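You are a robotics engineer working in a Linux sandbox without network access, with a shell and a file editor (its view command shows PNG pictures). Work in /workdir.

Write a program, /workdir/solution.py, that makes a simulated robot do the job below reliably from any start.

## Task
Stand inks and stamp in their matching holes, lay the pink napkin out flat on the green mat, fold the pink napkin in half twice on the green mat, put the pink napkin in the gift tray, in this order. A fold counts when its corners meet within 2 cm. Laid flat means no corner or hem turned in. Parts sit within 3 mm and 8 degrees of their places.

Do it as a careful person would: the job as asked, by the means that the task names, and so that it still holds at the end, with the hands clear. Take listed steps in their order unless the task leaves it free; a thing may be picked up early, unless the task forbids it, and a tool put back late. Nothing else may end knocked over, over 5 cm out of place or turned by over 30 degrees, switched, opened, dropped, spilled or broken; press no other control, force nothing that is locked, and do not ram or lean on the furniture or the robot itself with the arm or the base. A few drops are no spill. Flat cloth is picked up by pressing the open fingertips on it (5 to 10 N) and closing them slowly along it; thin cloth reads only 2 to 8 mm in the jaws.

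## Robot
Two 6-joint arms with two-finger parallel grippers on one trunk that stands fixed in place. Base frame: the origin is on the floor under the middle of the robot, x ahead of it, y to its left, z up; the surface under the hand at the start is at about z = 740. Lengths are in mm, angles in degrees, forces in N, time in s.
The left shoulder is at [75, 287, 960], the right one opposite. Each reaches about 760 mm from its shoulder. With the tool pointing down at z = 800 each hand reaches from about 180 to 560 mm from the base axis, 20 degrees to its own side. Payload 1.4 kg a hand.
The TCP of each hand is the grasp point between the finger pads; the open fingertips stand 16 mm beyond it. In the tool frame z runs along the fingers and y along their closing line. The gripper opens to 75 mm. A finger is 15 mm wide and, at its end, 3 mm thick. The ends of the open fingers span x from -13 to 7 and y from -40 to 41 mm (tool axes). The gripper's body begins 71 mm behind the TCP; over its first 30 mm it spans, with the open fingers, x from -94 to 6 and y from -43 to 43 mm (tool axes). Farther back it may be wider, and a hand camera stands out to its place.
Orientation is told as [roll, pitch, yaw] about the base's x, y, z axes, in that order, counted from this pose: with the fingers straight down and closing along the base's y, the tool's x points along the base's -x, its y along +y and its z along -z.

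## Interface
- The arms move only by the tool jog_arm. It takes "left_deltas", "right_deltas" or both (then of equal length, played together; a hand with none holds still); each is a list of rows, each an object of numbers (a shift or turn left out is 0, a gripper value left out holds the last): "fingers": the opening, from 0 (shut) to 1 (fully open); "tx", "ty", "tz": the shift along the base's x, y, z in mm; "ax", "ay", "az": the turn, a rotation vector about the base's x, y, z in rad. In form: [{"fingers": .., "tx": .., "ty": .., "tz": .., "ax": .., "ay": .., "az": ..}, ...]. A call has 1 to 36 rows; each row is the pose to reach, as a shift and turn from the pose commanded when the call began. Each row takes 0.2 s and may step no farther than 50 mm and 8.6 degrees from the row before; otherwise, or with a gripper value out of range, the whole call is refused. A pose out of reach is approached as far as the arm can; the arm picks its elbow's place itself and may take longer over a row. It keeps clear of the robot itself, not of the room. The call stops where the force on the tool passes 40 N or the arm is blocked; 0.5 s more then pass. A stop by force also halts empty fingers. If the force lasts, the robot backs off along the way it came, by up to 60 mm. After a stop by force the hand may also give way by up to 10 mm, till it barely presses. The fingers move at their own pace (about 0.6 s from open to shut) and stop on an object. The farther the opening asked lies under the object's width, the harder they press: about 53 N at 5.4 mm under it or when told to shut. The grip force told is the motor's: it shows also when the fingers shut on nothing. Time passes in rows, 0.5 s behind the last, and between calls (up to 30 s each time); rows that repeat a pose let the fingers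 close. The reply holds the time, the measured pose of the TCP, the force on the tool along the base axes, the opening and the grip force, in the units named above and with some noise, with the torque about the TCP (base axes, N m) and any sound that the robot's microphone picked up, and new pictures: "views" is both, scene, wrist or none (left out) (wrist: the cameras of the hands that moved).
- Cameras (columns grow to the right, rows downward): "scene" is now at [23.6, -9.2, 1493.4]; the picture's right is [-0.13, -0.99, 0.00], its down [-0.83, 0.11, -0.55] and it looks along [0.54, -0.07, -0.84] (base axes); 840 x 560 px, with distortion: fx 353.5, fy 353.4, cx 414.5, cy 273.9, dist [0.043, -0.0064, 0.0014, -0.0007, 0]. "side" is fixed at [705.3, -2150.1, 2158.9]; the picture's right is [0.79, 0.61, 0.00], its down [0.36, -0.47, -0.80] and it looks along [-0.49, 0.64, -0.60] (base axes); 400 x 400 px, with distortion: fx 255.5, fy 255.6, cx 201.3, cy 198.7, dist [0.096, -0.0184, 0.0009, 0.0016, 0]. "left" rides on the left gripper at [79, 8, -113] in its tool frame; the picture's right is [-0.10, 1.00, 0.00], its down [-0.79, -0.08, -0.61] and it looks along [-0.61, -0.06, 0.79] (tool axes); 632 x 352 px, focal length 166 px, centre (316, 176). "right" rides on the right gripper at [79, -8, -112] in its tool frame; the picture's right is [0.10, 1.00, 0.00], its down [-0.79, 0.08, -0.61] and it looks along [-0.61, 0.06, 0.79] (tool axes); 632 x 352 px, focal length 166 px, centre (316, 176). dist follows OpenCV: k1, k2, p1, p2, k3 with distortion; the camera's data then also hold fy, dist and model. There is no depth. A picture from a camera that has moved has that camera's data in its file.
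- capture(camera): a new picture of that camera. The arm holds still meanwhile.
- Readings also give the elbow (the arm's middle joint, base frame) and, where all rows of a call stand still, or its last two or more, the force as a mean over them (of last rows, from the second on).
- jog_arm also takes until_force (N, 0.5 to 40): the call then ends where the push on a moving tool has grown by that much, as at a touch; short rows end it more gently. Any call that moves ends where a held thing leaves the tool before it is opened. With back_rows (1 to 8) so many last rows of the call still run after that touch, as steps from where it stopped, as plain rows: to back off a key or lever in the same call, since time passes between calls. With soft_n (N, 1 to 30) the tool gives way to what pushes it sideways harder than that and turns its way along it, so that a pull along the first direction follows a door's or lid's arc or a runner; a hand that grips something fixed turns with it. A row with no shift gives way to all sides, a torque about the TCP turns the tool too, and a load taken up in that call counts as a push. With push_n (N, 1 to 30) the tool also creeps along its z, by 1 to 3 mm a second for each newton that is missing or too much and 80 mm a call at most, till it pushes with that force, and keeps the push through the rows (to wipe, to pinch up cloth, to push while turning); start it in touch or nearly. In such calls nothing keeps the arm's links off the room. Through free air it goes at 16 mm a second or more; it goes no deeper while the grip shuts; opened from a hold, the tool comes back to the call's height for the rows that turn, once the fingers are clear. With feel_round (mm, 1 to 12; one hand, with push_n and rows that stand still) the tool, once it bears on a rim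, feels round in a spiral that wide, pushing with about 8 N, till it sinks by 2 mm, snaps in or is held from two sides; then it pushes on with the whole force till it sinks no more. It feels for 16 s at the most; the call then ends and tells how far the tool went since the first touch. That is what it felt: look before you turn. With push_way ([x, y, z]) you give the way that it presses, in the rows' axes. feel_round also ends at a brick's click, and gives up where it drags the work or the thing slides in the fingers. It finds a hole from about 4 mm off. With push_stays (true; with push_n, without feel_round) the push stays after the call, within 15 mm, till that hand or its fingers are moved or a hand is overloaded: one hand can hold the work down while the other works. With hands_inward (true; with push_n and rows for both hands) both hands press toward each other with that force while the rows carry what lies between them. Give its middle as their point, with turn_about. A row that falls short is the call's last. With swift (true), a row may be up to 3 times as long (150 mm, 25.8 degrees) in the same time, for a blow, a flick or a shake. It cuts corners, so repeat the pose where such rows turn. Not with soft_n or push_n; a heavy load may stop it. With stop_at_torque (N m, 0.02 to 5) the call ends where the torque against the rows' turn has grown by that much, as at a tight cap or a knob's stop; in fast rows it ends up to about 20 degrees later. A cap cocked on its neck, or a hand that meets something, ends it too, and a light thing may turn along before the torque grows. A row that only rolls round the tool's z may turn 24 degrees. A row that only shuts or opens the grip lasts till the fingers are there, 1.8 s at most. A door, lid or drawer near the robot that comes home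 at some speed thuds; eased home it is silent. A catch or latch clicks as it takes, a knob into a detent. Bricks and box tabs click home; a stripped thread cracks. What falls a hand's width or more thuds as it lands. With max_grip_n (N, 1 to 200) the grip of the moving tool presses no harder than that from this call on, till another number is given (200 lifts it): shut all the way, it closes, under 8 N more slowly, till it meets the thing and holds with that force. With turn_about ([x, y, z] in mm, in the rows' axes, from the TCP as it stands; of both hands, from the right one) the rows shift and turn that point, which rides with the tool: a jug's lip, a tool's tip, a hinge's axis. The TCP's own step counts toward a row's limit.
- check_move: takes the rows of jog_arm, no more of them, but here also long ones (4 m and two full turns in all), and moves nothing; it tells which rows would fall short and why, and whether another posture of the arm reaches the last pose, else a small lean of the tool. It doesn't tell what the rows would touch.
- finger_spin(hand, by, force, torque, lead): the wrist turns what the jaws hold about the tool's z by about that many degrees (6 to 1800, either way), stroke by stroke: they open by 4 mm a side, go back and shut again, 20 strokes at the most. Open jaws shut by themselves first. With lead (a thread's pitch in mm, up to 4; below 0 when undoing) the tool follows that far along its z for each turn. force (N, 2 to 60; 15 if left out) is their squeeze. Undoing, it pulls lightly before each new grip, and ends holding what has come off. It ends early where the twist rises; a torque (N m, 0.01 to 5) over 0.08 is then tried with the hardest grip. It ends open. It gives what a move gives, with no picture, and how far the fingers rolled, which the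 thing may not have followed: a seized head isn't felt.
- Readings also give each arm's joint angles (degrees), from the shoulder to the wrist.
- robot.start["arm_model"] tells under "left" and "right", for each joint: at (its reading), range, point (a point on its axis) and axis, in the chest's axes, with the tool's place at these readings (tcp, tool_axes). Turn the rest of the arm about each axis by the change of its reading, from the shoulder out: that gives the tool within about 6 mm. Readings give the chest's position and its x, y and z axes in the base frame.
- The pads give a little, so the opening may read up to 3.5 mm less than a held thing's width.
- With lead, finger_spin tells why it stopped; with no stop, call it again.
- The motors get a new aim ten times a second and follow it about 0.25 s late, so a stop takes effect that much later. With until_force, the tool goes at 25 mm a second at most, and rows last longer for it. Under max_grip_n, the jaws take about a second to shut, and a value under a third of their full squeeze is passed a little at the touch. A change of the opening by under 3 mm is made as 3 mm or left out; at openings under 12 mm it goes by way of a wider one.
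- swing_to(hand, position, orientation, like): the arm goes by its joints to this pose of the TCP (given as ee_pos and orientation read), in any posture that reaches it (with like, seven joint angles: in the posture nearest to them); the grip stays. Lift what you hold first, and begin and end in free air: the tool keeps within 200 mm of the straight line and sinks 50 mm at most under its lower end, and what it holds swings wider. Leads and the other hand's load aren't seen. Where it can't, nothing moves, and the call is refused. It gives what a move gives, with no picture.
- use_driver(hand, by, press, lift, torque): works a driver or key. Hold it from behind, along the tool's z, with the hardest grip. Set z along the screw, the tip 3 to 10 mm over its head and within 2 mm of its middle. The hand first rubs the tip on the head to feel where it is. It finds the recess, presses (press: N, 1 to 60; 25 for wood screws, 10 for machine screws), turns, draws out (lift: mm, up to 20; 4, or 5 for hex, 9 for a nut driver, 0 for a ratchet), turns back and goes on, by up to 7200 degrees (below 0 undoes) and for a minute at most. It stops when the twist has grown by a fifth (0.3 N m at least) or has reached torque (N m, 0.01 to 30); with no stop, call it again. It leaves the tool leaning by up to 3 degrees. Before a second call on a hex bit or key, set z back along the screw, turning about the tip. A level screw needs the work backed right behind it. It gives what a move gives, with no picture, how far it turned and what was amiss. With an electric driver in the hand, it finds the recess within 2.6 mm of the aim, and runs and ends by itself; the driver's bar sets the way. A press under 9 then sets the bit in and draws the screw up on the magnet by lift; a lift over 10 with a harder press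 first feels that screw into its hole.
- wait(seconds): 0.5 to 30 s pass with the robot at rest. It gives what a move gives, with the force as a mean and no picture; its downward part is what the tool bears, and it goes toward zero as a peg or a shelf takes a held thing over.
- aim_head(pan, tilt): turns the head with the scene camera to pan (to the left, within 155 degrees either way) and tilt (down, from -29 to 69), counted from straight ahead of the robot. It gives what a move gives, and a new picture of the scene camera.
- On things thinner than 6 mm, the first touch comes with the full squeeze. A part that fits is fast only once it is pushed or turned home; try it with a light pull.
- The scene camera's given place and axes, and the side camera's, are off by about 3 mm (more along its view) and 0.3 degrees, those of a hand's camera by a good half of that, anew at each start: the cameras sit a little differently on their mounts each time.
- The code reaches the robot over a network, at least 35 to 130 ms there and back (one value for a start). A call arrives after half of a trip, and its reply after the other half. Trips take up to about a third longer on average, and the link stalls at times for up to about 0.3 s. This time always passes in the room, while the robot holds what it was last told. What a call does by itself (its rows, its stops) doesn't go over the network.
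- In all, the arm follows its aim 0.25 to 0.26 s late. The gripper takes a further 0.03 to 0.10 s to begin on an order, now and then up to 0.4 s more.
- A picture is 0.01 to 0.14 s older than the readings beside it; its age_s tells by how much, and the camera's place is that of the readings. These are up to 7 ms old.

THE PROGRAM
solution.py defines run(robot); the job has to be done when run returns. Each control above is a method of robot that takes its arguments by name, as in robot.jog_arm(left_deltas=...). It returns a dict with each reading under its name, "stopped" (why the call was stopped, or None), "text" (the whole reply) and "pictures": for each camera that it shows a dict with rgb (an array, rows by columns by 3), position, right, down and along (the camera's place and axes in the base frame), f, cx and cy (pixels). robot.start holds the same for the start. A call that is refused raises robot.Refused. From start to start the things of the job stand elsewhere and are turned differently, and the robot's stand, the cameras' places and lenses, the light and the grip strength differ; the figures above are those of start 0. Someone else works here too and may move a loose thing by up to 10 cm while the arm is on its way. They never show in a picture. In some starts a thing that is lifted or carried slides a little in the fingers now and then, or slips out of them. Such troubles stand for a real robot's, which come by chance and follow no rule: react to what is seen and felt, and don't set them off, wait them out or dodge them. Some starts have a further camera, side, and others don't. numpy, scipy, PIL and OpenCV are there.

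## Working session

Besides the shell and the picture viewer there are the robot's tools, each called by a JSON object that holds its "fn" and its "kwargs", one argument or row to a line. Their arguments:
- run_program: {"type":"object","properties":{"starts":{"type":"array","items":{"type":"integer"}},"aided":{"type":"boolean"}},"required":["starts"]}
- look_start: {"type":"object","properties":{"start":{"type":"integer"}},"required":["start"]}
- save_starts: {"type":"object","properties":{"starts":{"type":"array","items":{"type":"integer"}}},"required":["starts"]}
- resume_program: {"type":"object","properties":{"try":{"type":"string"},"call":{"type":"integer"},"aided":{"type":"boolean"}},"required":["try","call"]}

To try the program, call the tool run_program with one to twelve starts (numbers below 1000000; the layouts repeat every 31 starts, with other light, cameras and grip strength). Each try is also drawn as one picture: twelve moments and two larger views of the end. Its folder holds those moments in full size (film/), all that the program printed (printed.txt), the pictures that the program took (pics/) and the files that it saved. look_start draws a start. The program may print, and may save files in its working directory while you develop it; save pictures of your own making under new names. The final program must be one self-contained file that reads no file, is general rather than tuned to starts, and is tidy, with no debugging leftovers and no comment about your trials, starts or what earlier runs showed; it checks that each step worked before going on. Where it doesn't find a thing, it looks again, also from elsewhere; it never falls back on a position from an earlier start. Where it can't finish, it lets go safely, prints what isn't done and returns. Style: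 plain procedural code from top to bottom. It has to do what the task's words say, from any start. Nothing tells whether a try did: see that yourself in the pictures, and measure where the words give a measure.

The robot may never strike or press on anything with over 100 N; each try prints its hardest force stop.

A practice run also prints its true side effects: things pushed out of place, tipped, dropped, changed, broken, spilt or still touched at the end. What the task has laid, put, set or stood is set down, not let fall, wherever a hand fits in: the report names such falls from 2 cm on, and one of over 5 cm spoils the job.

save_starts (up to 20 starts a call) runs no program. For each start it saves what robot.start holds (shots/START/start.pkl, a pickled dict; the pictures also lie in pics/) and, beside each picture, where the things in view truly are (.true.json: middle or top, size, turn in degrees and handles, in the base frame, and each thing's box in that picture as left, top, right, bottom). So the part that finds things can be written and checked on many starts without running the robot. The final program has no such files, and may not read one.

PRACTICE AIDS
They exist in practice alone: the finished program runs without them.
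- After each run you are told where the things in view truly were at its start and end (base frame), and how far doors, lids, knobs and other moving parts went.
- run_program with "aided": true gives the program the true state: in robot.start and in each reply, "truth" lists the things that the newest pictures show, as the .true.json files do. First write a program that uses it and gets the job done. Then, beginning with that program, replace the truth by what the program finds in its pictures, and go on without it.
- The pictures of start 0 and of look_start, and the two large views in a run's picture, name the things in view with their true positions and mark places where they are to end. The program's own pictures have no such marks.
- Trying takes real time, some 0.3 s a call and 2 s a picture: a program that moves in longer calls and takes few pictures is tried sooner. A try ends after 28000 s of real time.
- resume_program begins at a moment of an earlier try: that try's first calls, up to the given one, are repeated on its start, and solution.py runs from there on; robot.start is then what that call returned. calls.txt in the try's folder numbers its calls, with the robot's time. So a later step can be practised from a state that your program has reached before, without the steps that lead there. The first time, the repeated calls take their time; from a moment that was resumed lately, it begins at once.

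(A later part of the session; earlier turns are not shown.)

```bash
cd /workdir && ls dev runs | head -100 && wc -l dev/*.py && cat dev/p1_base.py
```

```text
dev:
an1.py
an2.py
an2b.py
an3.py
an4.py
build.py
exp1.py
exp10.py
exp11.py
exp12.py
exp13.py
exp14.py
exp2.py
exp3.py
exp4.py
exp5.py
exp6.py
exp7.py
exp8.py
exp9.py
explib.py
explib_old.py
fit_003_start1.pkl
fit_003_start13.pkl
harness.py
kin.py
kin0.py
lib.py
matfit.py
mock.py
p1_base.py
p2_see.py
p3_parts.py
p4_cloth.py
pk.py
rect.py
t1.py
t10.py
t11.py
t12.py
t13.py
t14.py
t15.py
t16.py
t2.py
t3.py
t4.py
t5.py
t6.py
t7.py
t8.py
t9.py
tv.py

runs:
002_start2
003_start1
003_start13
004_start2
005_start2
006_start2
007_start2
008_start2
009_start2
010_start2
011_start0
011_start10
011_start3
011_start7
012_start0
013_start12
013_start3
014_start12
014_start3
015_start3
016_start12
016_start3
017_start12
017_start3
018_start2
019_start2
020_start2
021_start0
021_start10
021_start12
021_start13
021_start3
021_start5
022_start0
022_start10
022_start12
022_start13
022_start3
022_start5
    13 dev/an1.py
    34 dev/an2.py
    35 dev/an2b.py
    23 dev/an3.py
    14 dev/an4.py
    15 dev/build.py
    39 dev/exp1.py
    10 dev/exp10.py
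    40 dev/exp11.py
    18 dev/exp12.py
    10 dev/exp13.py
    25 dev/exp14.py
    32 dev/exp2.py
    18 dev/exp3.py
    18 dev/exp4.py
    30 dev/exp5.py
    36 dev/exp6.py
    23 dev/exp7.py
     8 dev/exp8.py
     7 dev/exp9.py
     1 dev/explib.py
    18 dev/explib_old.py
    53 dev/harness.py
    36 dev/kin.py
    26 dev/kin0.py
    33 dev/lib.py
    93 dev/matfit.py
    36 dev/mock.py
   588 dev/p1_base.py
   166 dev/p2_see.py
   285 dev/p3_parts.py
   363 dev/p4_cloth.py
    18 dev/pk.py
    14 dev/rect.py
    17 dev/t1.py
    13 dev/t10.py
    23 dev/t11.py
    22 dev/t12.py
    16 dev/t13.py
    17 dev/t14.py
     9 dev/t15.py
    12 dev/t16.py
    13 dev/t2.py
    12 dev/t3.py
    25 dev/t4.py
    30 dev/t5.py
     9 dev/t6.py
    14 dev/t7.py
    23 dev/t8.py
    27 dev/t9.py
     4 dev/tv.py
  2464 total
"""Stands the inks and the stamp in the gift tray, lays the napkin flat, folds it twice and puts it in the tray.

Lengths are in mm and angles in radians unless a name or a comment says degrees.  A pose is (position, rotation
matrix).  S is the dict that holds the robot, its last reply and all that has been measured so far.
"""
import itertools

import cv2
import numpy as np
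from scipy.ndimage import gaussian_filter1d, map_coordinates, maximum_filter1d
from scipy.optimize import least_squares
from scipy.spatial.transform import Rotation

# ---------------------------------------------------------------- the arms

SIDES = {'left': 1, 'right': -1}
DOWN = np.diag([-1.0, 1.0, -1.0])
UP = np.array([0.0, 0.0, 1.0])
JOINT_POINTS = np.array([[60, 0, 919], [80, 0, 960], [80, 0, 1224], [325, 0, 1284], [325, 0, 1210], [325, 0, 1210.0]])
JOINT_AXES = np.array([[0, 0, 1], [0, 1, 0], [0, 1, 0], [0, 1, 0], [1, 0, 0], [0, 0, 1.0]])
HOME_TCP = np.array([281, 0, 1043.7])
JOINT_LOW = np.radians([-140, -80, -68, -172, -80, -112])
JOINT_HIGH = np.radians([140, 110, 80, -5, 80, 112])
BACKLASH = np.radians([0.17, 0.05, 0.02, 0.02, 0.12, 0.07])
STIFFNESS = np.array([80, 80, 80, 10, 10, 10.0])
JOINT_LAG = np.array([0, 0, 0, 0.45, 0.45, 0.45])
TIP = 16.0


def rot(vector):
    return cv2.Rodrigues(np.asarray(vector, float))[0]


def rotvec(R):
    return Rotation.from_matrix(R).as_rotvec()


def unit(v):
    return np.asarray(v, float) / (np.linalg.norm(v, axis=-1, keepdims=True) + 1e-12)


def heading(v):
    return np.degrees(np.arctan2(v[1], v[0]))


def toward(degrees):
    return np.array([np.cos(np.radians(degrees)), np.sin(np.radians(degrees))])


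def wrap(degrees, period=360):
    return (degrees + period / 2) % period - period / 2


def at(xy, z):
    return np.array([xy[0], xy[1], z], float)


def grid(*ranges):
    return np.array(list(itertools.product(*ranges)), float)


def tool(yaw=0.0, lean=0.0, roll=0.0):
    """Fingers down, the hand facing yaw, the fingers leaning ahead by lean and to the left by roll (degrees)."""
    yaw, lean, roll = np.radians([yaw, lean, roll])
    return rot([0, 0, yaw]) @ rot([0, -lean, 0]) @ rot([roll, 0, 0]) @ DOWN


def arm_base(side):
    return np.array([60.0, 300.0 * SIDES[side]])


def forward(side, q):
    R, t = np.eye(3), np.array([0.0, 300.0 * SIDES[side], 0.0])
    for point, axis, angle in zip(JOINT_POINTS, JOINT_AXES, q):
        turn = rot(axis * angle)
        t, R = R @ (point - turn @ point) + t, R @ turn
    return R @ HOME_TCP + t, R @ DOWN


def inverse(side, p, R):
    """Joint angles for a pose; the arm is taken as stretched where the pose is too far."""
    wrist = p + R @ [-44, 0, -166.3] - at(arm_base(side), 960)
    pan = np.arctan2(wrist[1], wrist[0])
    M = rot([0, 0, -pan]) @ R @ DOWN
    pitch, tilt, spin = np.arctan2(M[0, 2], M[2, 2]), -np.arcsin(np.clip(M[1, 2], -1, 1)), np.arctan2(M[1, 0], M[1, 1])
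    r, z = np.hypot(wrist[0], wrist[1]) - 20 + 74 * np.sin(pitch), wrist[2] + 74 * np.cos(pitch)
    upper, fore, span = 264.0, np.hypot(245, 60), np.hypot(r, z)
    shoulder = np.arctan2(r, z) - np.arccos(np.clip((upper ** 2 + span ** 2 - fore ** 2) / (2 * upper * span), -1, 1))
    slope = np.arctan2(r - upper * np.sin(shoulder), z - upper * np.cos(shoulder)) - np.arctan2(245, 60)
    return np.array([pan, shoulder, slope - shoulder, pitch - slope, tilt, spin])


def read_pose(reply, side):
    R = Rotation.from_euler('xyz', reply[side + '_orientation'], degrees=True).as_matrix() @ DOWN
    return np.array(reply[side + '_ee_pos'], float), R


def true_pose(side, model, q):
    """Where the tool is at these joint readings; model holds joint offsets (degrees), base shift, camera errors."""
    p, R = forward(side, q + np.radians(model[:6]))
    return p + model[6:9], R


def joints_for(S, side, p, R):
    model = S['model'][side]
    return inverse(side, p - model[6:9], R) - np.radians(model[:6])


def margin(S, side, p, R):
    """Degrees that the joints have left to their limits at a pose; below 0 it is out of reach."""
    q = joints_for(S, side, p, R)
    return np.degrees(min((q - JOINT_LOW).min(), (JOINT_HIGH - q).min()))


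def joints_read(S, side):
    return inverse(side, *read_pose(S['reply'], side))


def joints_now(S, side):
    q = joints_read(S, side)
    return q - BACKLASH * np.tanh((S['command'][side] - q) / 0.003)


def hand(S, side):
    return true_pose(side, S['model'][side], joints_now(S, side))


def friction(q):
    """By how much each joint's command has to lead it before it moves."""
    reach = 264 * np.sin(q[1]) + 130
    return np.radians([0.25, 0.35 + 0.0042 * max(reach, 60), 1.0, 0.7, 0.85, 0.75])


# ---------------------------------------------------------------- moving

class Trouble(Exception):
    """The job cannot be carried on."""


def send(S, plans, fingers=None, **options):
    """Plays rows of commanded joint angles, one list for each side, and keeps track of the command."""
    count = len(next(iter(plans.values())))
    for first in range(0, count, 36):
        rows = {}
        for side, plan in plans.items():
            p0, R0 = forward(side, S['command'][side])
            rows[side + '_deltas'] = []
            for k in range(first, min(first + 36, count)):
                p, R = forward(side, plan[k])
                row = dict(zip(('tx', 'ty', 'tz', 'ax', 'ay', 'az'), map(float, np.r_[p - p0, rotvec(R @ R0.T)])))
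                if fingers and side in fingers:
                    openings = np.atleast_1d(fingers[side])
                    row['fingers'] = float(np.clip(openings[min(k, len(openings) - 1)] / 75, 0, 1))
                rows[side + '_deltas'].append(row)
        if first + 36 < count:
            S['reply'] = S['robot'].jog_arm(**rows, **dict(options, views='none'))
        else:
            S['reply'] = S['robot'].jog_arm(**rows, **dict({'views': 'none'}, **options))
        for side, plan in plans.items():
            S['command'][side] = plan[min(first + 36, count) - 1]
        if S['reply']['stopped']:
            print('stopped:', S['reply']['stopped'])
            for side in plans:
                S['command'][side] = joints_read(S, side)
                S['aim'][side] = hand(S, side)
            return False
        if 'out of reach' in S['reply']['text']:
            for side in plans:
                start_afresh(S, side)
            return False
    return True


def start_afresh(S, side):
    """Makes the command known again, after the robot has changed it by itself, by swinging to where the hand is."""
    reply = S['reply']
    S['command'][side] = joints_read(S, side)
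    try:
        S['reply'] = S['robot'].swing_to(hand=side, position=list(reply[side + '_ee_pos']), like=list(reply[side + '_joint angles']),
                                         orientation=list(reply[side + '_orientation']))
    except S['robot'].Refused as refusal:
        print('refused:', refusal)
    S['aim'][side] = hand(S, side)


def between(a, b, share):
    return a[0] + (b[0] - a[0]) * share, rot(rotvec(b[1] @ a[1].T) * share) @ a[1]


def move(S, paths, step=38.0, turn=6.5, hold=0, fingers=None, **options):
    """Leads the hands through lists of true poses, with the joints' friction allowed for.  False if stopped."""
    paths = {side: [S['aim'][side]] + (path if isinstance(path, list) else [path]) for side, path in paths.items()}
    poses = {side: [] for side in paths}
    for k in range(len(next(iter(paths.values()))) - 1):
        need = max(max(np.linalg.norm(path[k + 1][0] - path[k][0]) / step,
                       np.degrees(np.linalg.norm(rotvec(path[k + 1][1] @ path[k][1].T))) / turn) for path in paths.values())
        count = max(1, int(np.ceil(need - 1e-6)))
        for side, path in paths.items():
            poses[side] += [between(path[k], path[k + 1], (i + 1) / count) for i in range(count)]
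    plans = {}
    for side, path in paths.items():
        last = joints_read(S, side)
        lead = S['command'][side] - last
        plans[side] = []
        angles = [np.clip(joints_for(S, side, *pose), JOINT_LOW, JOINT_HIGH) for pose in poses[side]]
        for q, after in zip(angles, angles[1:] + angles[-1:]):
            limit = friction(q)
            lead = np.clip(lead + np.clip(5 * (q - last), -0.7 * limit, 0.7 * limit), -limit, limit)
            plans[side].append(q + lead + JOINT_LAG * (after - q))
            last = q
        plans[side] += plans[side][-1:] * hold
        S['aim'][side] = path[-1]
    return send(S, in_small_steps(S, plans), fingers, **options)


def in_small_steps(S, plans):
    """Splits any row that is longer than the robot accepts."""
    result = {side: [] for side in plans}
    last = dict(S['command'])
    for k in range(len(next(iter(plans.values())))):
        count = 1
        for side, plan in plans.items():
            (p0, R0), (p1, R1) = forward(side, last[side]), forward(side, plan[k])
            need = max(np.linalg.norm(p1 - p0) / 48.5, np.degrees(np.linalg.norm(rotvec(R1 @ R0.T))) / 8.3)
            count = max(count, int(np.ceil(need * 1.2)) if need > 1 else 1)
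        for side, plan in plans.items():
            result[side] += [last[side] + (plan[k] - last[side]) * (i + 1) / count for i in range(count)]
            last[side] = plan[k]
    return result


def miss(S, side):
    """How far the fingertips are from where they are meant to be."""
    (p, R), (p_aim, R_aim) = hand(S, side), S['aim'][side]
    return p + TIP * R[:, 2] - p_aim - TIP * R_aim[:, 2]


def settle(S, sides, within=1.5, tries=4):
    """Works off what friction has left between the hands and their aims, the slant of the closing line included."""
    for _ in range(tries):
        plans = {}
        for side in sides:
            slant = np.degrees(hand(S, side)[1][2, 1] - S['aim'][side][1][2, 1])
            if max(np.linalg.norm(miss(S, side)), 4 * abs(slant)) > within:
                goal, q = joints_for(S, side, *S['aim'][side]), joints_read(S, side)
                error = goal - joints_now(S, side)
                way, lead = np.sign(error), S['command'][side] - q
                wanted = q + error + way * np.clip(way * lead, 0.65 * friction(q), friction(q) + np.radians(1.5))
                plans[side] = [np.where(np.abs(error) > np.radians(0.08), wanted, S['command'][side])] * 2
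        if not plans or not send(S, in_small_steps(S, plans)):
            break


def tips_at(point, R):
    """The pose that puts the fingertips at a point."""
    return np.asarray(point, float) - TIP * R[:, 2], R


def reaching(S, side, point, yaw=None, lean=10, spare=10):
    """Yaw and lean, as near to the wished ones as reach allows, for the fingertips at a point; None if too far."""
    bearing = heading(point[:2] - arm_base(side))
    yaw = bearing if yaw is None else bearing + wrap(yaw - bearing)
    options = [(extra + 45 * share * abs(yaw - bearing) / 30, yaw + share * (bearing - yaw), lean + extra)
               for share in np.linspace(0, 1, 6) for extra in range(0, 90 - int(lean), 3)]
    for _, turned, leaned in sorted(options):
        if margin(S, side, *tips_at(point, tool(turned, leaned))) > spare:
            return turned, leaned
    return None


def grip(S, openings, rows=3, **options):
    """Moves the fingers to these openings (mm) with the arms at rest."""
    return send(S, {side: [S['command'][side]] * rows for side in openings}, openings, **options)


def width(S, side):
    return S['reply'][side + '_width']


def parked(side):
    return np.array([270.0, 300.0 if side == 'left' else -400.0, 1130.0]), tool(0 if side == 'left' else -25, 35)


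def park(S, sides=tuple(SIDES), **options):
    return move(S, {side: parked(side) for side in sides}, step=44, **options)


# ---------------------------------------------------------------- cameras

def camera_axes(pic):
    u, _, v = np.linalg.svd(np.array([pic['right'], pic['down'], pic['along']], float).T)
    return u @ v


def placed(pic, p, R):
    return dict(pic, position=np.asarray(p, float), right=R[:, 0], down=R[:, 1], along=R[:, 2])


def nudged(pic, x):
    return placed(pic, pic['position'] + x[:3], rot(np.radians(x[3:6])) @ camera_axes(pic))


def project(pic, points):
    c = (np.asarray(points, float) - pic['position']) @ np.array([pic['right'], pic['down'], pic['along']], float).T
    depth = np.maximum(c[..., 2], 1e-3)
    x, y = c[..., 0] / depth, c[..., 1] / depth
    if 'dist' in pic:
        k1, k2, p1, p2, k3 = pic['dist']
        r2 = np.minimum(x * x + y * y, 3.0)
        k = 1 + r2 * (k1 + r2 * (k2 + r2 * k3))
        x, y = x * k + 2 * p1 * x * y + p2 * (r2 + 2 * x * x), y * k + p1 * (r2 + 2 * y * y) + 2 * p2 * x * y
    return np.stack([x * pic['f'] + pic['cx'], y * pic.get('fy', pic['f']) + pic['cy']], -1)


def rays(pic, pixels):
    K = np.array([[pic['f'], 0, pic['cx']], [0, pic.get('fy', pic['f']), pic['cy']], [0, 0, 1]])
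    flat = np.asarray(pixels, float).reshape(-1, 1, 2)
    flat = cv2.undistortPoints(flat, K, np.array(pic.get('dist', np.zeros(5)), float)).reshape(-1, 2)
    return np.c_[flat, np.ones(len(flat))] @ camera_axes(pic).T


def on_plane(pic, pixels, z):
    d = rays(pic, pixels)
    return pic['position'] + d * ((z - pic['position'][2]) / np.minimum(d[:, 2], -1e-3))[:, None]


def in_picture(pic, pixels, border=2):
    height, breadth = pic['rgb'].shape[:2]
    return ((pixels >= border) & (pixels <= [breadth - 1 - border, height - 1 - border])).all(-1)


def sample(image, pixels):
    """The image's values at any array of pixel positions."""
    flat = np.asarray(pixels, float).reshape(-1, 2)
    layers = image[..., None] if image.ndim == 2 else image
    values = np.stack([map_coordinates(layers[..., c], flat.T[::-1], output=np.float32, order=1, mode='nearest')
                       for c in range(layers.shape[2])], -1)
    return values.reshape(np.shape(pixels)[:-1] + image.shape[2:])


def mounted(pic, mount, side, model, q):
    """A hand camera's picture with the place that the arm's model gives it."""
    p, R = true_pose(side, model, q)
    return placed(pic, p + R @ (mount[0] + model[9:12]), R @ rot(np.radians(model[12:15])) @ mount[1])


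def hand_picture(S, side):
    """A new picture of a hand's camera, placed where that camera truly is."""
    S['reply'] = S['robot'].jog_arm(**{side + '_deltas': [{}]}, views='wrist')
    pic = S['reply']['pictures'][side]
    p, R = read_pose(S['reply'], side)
    S['mount'][side] = R.T @ (np.array(pic['position'], float) - p), R.T @ camera_axes(pic)
    return dict(mounted(pic, S['mount'][side], side, S['model'][side], joints_now(S, side)), side=side,
                white=S['white'].get(side))


def head_picture(S):
    pic = S['robot'].capture(camera='scene')['pictures']['scene']
    return nudged(dict(pic, position=np.array(pic['position'], float), white=S['white'].get('head')), S['head error'])


# ---------------------------------------------------------------- the mat, and calibrating on its grid

TABLE_Z = 740.0
MAT_Z = 742.0
MAT_SIZE = np.array([380.0, 420.0])
GRID_SHARE = 0.9434


def to_frame(frame, points):
    """Points in a flat frame (x, y, turn)."""
    c, s = np.cos(frame[2]), np.sin(frame[2])
    return (np.asarray(points, float)[..., :2] - frame[:2]) @ np.array([[c, -s], [s, c]])


def from_frame(frame, points, z):
    c, s = np.cos(frame[2]), np.sin(frame[2])
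    xy = np.asarray(points, float) @ np.array([[c, s], [-s, c]]) + frame[:2]
    return np.concatenate([xy, np.broadcast_to(z, xy.shape[:-1])[..., None]], -1)


def smooth(pic, sigma=1.0):
    return cv2.GaussianBlur(pic['rgb'].astype(np.float32), (0, 0), sigma)


def square(size):
    return np.ones((size, size), np.uint8)


def mat_mask(pic):
    red, green, blue = np.moveaxis(smooth(pic), -1, 0)
    mask = (((green - red) / (green + red + 20) > 0.09) & (green > 0.95 * blue)).astype(np.uint8)
    mask = cv2.morphologyEx(cv2.morphologyEx(mask, cv2.MORPH_CLOSE, square(5)), cv2.MORPH_OPEN, square(5))
    count, labels, stats, _ = cv2.connectedComponentsWithStats(mask)
    if count < 2:
        return mask
    return np.isin(labels, 1 + np.flatnonzero(stats[1:, 4] > 0.1 * stats[1:, 4].max())).astype(np.uint8)


def mat_rim(pic, mask):
    """Pixels where the mat borders on the bare table."""
    outlines = cv2.findContours(mask, cv2.RETR_EXTERNAL, cv2.CHAIN_APPROX_NONE)[0]
    if not outlines:
        return np.zeros((0, 2))
    rim = np.vstack([outline[:, 0] for outline in outlines]).astype(float)
    rim = rim[in_picture(pic, rim, 5)][::2]
    soft = cv2.GaussianBlur(mask.astype(np.float32), (0, 0), 2)
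    inward = sample(np.dstack([cv2.Sobel(soft, -1, 1, 0), cv2.Sobel(soft, -1, 0, 1)]), rim)
    inward /= np.linalg.norm(inward, axis=1)[:, None] + 1e-6
    image = smooth(pic)
    greenness = (image[..., 1] - image[..., 0]) / (image[..., 1] + image[..., 0] + 20)
    sharp = sample(greenness, rim + 2.5 * inward) - sample(greenness, rim - 2.5 * inward) > 0.12
    red, green, blue = sample(image, rim - 4 * inward).T
    bare = (green > 0.95 * np.median(image[..., 1][mask > 0])) & (red + blue < 2.14 * green) & (blue > 0.64 * red)
    return rim[sharp & bare]


def off_rim(mat, points):
    return (np.abs(to_frame(mat, points)) - MAT_SIZE / 2).max(-1)


def softened(errors, scale):
    return np.sign(errors) * scale * np.sqrt(np.log1p((errors / scale) ** 2))


def grid_marks(pic, mat, mask, reach):
    """Points of the mat's grid lines, the pixels where those lines show, and the lines' normals in the picture."""
    lines = np.linspace(-0.5, 0.5, 17) * GRID_SHARE
    middles = (lines[1:] + lines[:-1]) / 2
    a, b = [v.ravel() for v in np.meshgrid(lines, np.r_[middles - 0.01, middles + 0.01])]
    marks, across = np.r_[np.c_[a, b], np.c_[b, a]] * MAT_SIZE, np.repeat(np.eye(2), len(a), 0)
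    offsets = np.arange(-11, 11.01, 0.5)
    scans = project(pic, from_frame(mat, marks[:, None] + across[:, None] * offsets[:, None], MAT_Z))
    along = project(pic, from_frame(mat, marks + across[:, ::-1], MAT_Z)) - scans[:, 22]
    normals = along[:, ::-1] * [-1, 1] / (np.linalg.norm(along, axis=1)[:, None] + 1e-9)
    usable = in_picture(pic, scans).all(1) & (np.abs(((scans[:, 24] - scans[:, 22]) * normals).sum(1)) > 0.25)
    marks, scans, normals = marks[usable], scans[usable], normals[usable]
    light = smooth(pic, 0.7)[..., :2].sum(2)
    profiles = map_coordinates(light - cv2.GaussianBlur(light, (0, 0), 1.8), [scans[..., 1], scans[..., 0]], order=3)
    n, i = np.arange(len(marks)), np.argmax(np.where(np.abs(offsets) <= reach, profiles, -99), 1).clip(1, 43)
    before, peak, after = profiles[n, i - 1], profiles[n, i], profiles[n, i + 1]
    shift = np.clip(0.5 * (before - after) / np.minimum(before - 2 * peak + after, -1e-6), -1, 1)
    found = scans[n, i] + shift[:, None] * (scans[n, i + 1] - scans[n, i - 1]) / 2
    good = (peak > 2.5) & (peak >= before) & (peak >= after) & (sample(cv2.erode(mask, square(5)), found) > 0.5)
    return marks[good], found[good], normals[good]


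def find_mat(pic):
    """The mat's frame and the head camera's small error, or None."""
    mask = mat_mask(pic)
    rim_pixels = mat_rim(pic, mask)
    if len(rim_pixels) < 60:
        return None
    rim = on_plane(pic, rim_pixels, MAT_Z)
    inside = on_plane(pic, np.argwhere(mask)[::7, ::-1], MAT_Z)[:, :2].astype(np.float32)
    middle, _, turn = cv2.minAreaRect(inside)
    best = None
    for quarter in (0, 90):
        mat = np.r_[middle, np.radians(wrap(turn + quarter, 180))]
        for scale in (10, 2):
            mat = least_squares(lambda m: softened(off_rim(m, rim), scale), mat, x_scale=[1, 1, 0.01]).x
        x = np.r_[np.zeros(6), mat]
        for reach, scale in ((10, 2), (6, 0.6), (3, 0.3)):
            marks, found, normals = grid_marks(nudged(pic, x), x[6:], mask, reach)
            fit = least_squares(lambda v: np.r_[softened(((project(nudged(pic, v), from_frame(v[6:], marks, MAT_Z))
                                                           - found) * normals).sum(1), scale),
                                                v[:6] / [3, 3, 4, 0.3, 0.3, 0.3] * 0.4], x, x_scale='jac')
            x = fit.x
        score = np.sum(np.abs(fit.fun[:-6]) < 0.35)
        on_rim = np.mean(np.abs(off_rim(x[6:], on_plane(nudged(pic, x), rim_pixels, MAT_Z))) < 8)
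        if score > max(150, 0.7 * len(marks)) and on_rim > 0.75 and (best is None or score > best[0]):
            best = score, x[6:], x[:6]
    return best and best[1:]


def place_by_mat(pic, mat, rough):
    """The picture with its camera placed by the mat's grid, or None.  rough: the rim is matched first."""
    mask = mat_mask(pic)
    rim = mat_rim(pic, mask)
    if rough:
        rim = rim[np.abs(off_rim(mat, on_plane(pic, rim, MAT_Z))) < 80] if len(rim) else rim
        if len(rim) < 40:
            return None
        weight = 250 / np.linalg.norm(on_plane(pic, rim, MAT_Z) - pic['position'], axis=1)
        x = np.zeros(6)
        for scale in (20, 6, 2):
            x = least_squares(lambda v: np.r_[0.3 * softened(off_rim(mat, on_plane(nudged(pic, v), rim, MAT_Z)) * weight,
                                                             scale), v / [4, 4, 4, 2.5, 2.5, 2.5]], x).x
        pic = nudged(pic, x)
    for reach, scale in ((10, 2), (8, 1), (5, 0.4), (3, 0.3))[0 if rough else 2:]:
        marks, found, normals = grid_marks(pic, mat, mask, reach)
        if len(marks) < 150:
            return None
        points = from_frame(mat, marks, MAT_Z)
        fit = least_squares(lambda v: np.r_[((project(nudged(pic, v), points) - found) * normals).sum(1), v * 0.03],
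                            np.zeros(6), loss='cauchy', f_scale=scale)
        pic = nudged(pic, fit.x)
    if np.mean(np.abs(fit.fun[:-6]) < 0.5) < 0.85:
        return None
    if rough and np.mean(np.abs(off_rim(mat, on_plane(pic, rim, MAT_Z))) > 12) > 0.15:
        return None
    return pic


def table_white(pic, mat):
    """The colour in which this camera shows the white table round the mat."""
    points = from_frame(mat, grid(np.arange(-220, 300, 15), np.arange(-400, 400, 15)), TABLE_Z)
    pixels = project(pic, points[off_rim(mat, points) > 15])
    colours = sample(smooth(pic), pixels[in_picture(pic, pixels)])
    colours = colours[(colours.min(1) > 0.62 * colours.max(1)) & (colours.max(1) < 252)]
    if len(colours) < 10:
        return np.full(3, 200, np.float32)
    return np.median(colours[colours[:, 1] > 0.7 * np.percentile(colours[:, 1], 80)], 0)


def learn_from(S, side, pic, rough=False):
    """Improves the arm's model by a hand picture that shows the mat.  False if the grid was not found."""
    seen = place_by_mat(pic, S['mat'], rough)
    if seen is None:
        return False
    S['sightings'][side].append((joints_now(S, side), seen['position'], camera_axes(seen)))
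    mount = S['mount'][side]

    def errors(model):
        parts = [model / np.r_[0.6, 1, 1.2, 3, 3, 3, 12, 12, 8, 1.5, 1.5, 2.5, 0.25, 0.25, 0.25] * 0.6]
        for q, position, axes in S['sightings'][side][-24:]:
            guess = mounted({}, mount, side, model, q)
            turn = rotvec(camera_axes(guess) @ axes.T)
            shift = guess['position'] - position + np.cross(turn, -axes @ mount[1].T @ mount[0])
            parts.append(softened(np.r_[shift, 5 * np.degrees(turn)], 8 if rough else 2))
        return np.concatenate(parts)

    goal = joints_for(S, side, *S['aim'][side])
    S['model'][side] = least_squares(errors, S['model'][side]).x
    S['aim'][side] = true_pose(side, S['model'][side], goal)
    return True


def calibrate(S, side):
    """Shows the mat to a hand's camera from several sides and fits the arm's model to it."""
    sign, whites = SIDES[side], []
    views = [(20, 70, 930, 0, 5, 0), (110, 0, 900, 45, 28, 0), (30, -60, 880, -15, 15, 0), (-40, 40, 850, -55, 0, 8),
             (-60, 130, 840, 20, 0, -10), (120, 130, 850, -30, 30, 0), (0, 0, 960, 0, 10, 0), (50, 100, 900, 30, 15, 0)]
    for count, (ahead, aside, z, turn, lean, roll) in enumerate(views):
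        if count >= 6 and len(S['sightings'][side]) >= 5:
            break
        p = np.array([S['mat'][0] + ahead, np.clip(S['mat'][1] + sign * aside, -150, 150), z])
        p[1] = sign * max(sign * p[1], -70)
        bearing = heading(p[:2] - arm_base(side))
        for extra in range(0, 40, 4):
            R = tool(bearing, lean + extra, sign * roll) @ rot([0, 0, np.radians(sign * turn + bearing / 2)])
            if margin(S, side, p, R) > 8:
                break
            p[:2] -= 8 * toward(bearing)
        move(S, {side: (p, R)}, step=44, hold=1, fingers={side: 75})
        pic = hand_picture(S, side)
        learn_from(S, side, pic, rough=True)
        whites.append(table_white(pic, S['mat']))
    S['white'][side] = np.median(whites, 0)
    if len(S['sightings'][side]) < 3:
        raise Trouble(f'the {side} hand camera does not find the grid of the mat')


def begin(robot):
    S = {'robot': robot, 'reply': robot.start, 'head error': np.zeros(6), 'mount': {}, 'white': {},
         'model': {side: np.zeros(15) for side in SIDES}, 'sightings': {side: [] for side in SIDES}}
    S['command'] = {side: joints_read(S, side) for side in SIDES}
    S['aim'] = {side: hand(S, side) for side in SIDES}
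    return S


def get_ready(S):
    """Clears the head's view, finds the mat and calibrates both arms on it."""
    park(S)
    for pan, tilt in ((0, 58), (0, 52), (10, 60), (-10, 60)):
        S['reply'] = S['robot'].aim_head(pan=pan, tilt=tilt)
        pic = S['reply']['pictures']['scene']
        found = find_mat(dict(pic, position=np.array(pic['position'], float)))
        if found:
            break
    else:
        raise Trouble('the green mat is not in view')
    S['mat'], S['head error'] = found
    S['white']['head'] = table_white(pic, S['mat'])
    for side in SIDES:
        calibrate(S, side)
        park(S, [side])
```

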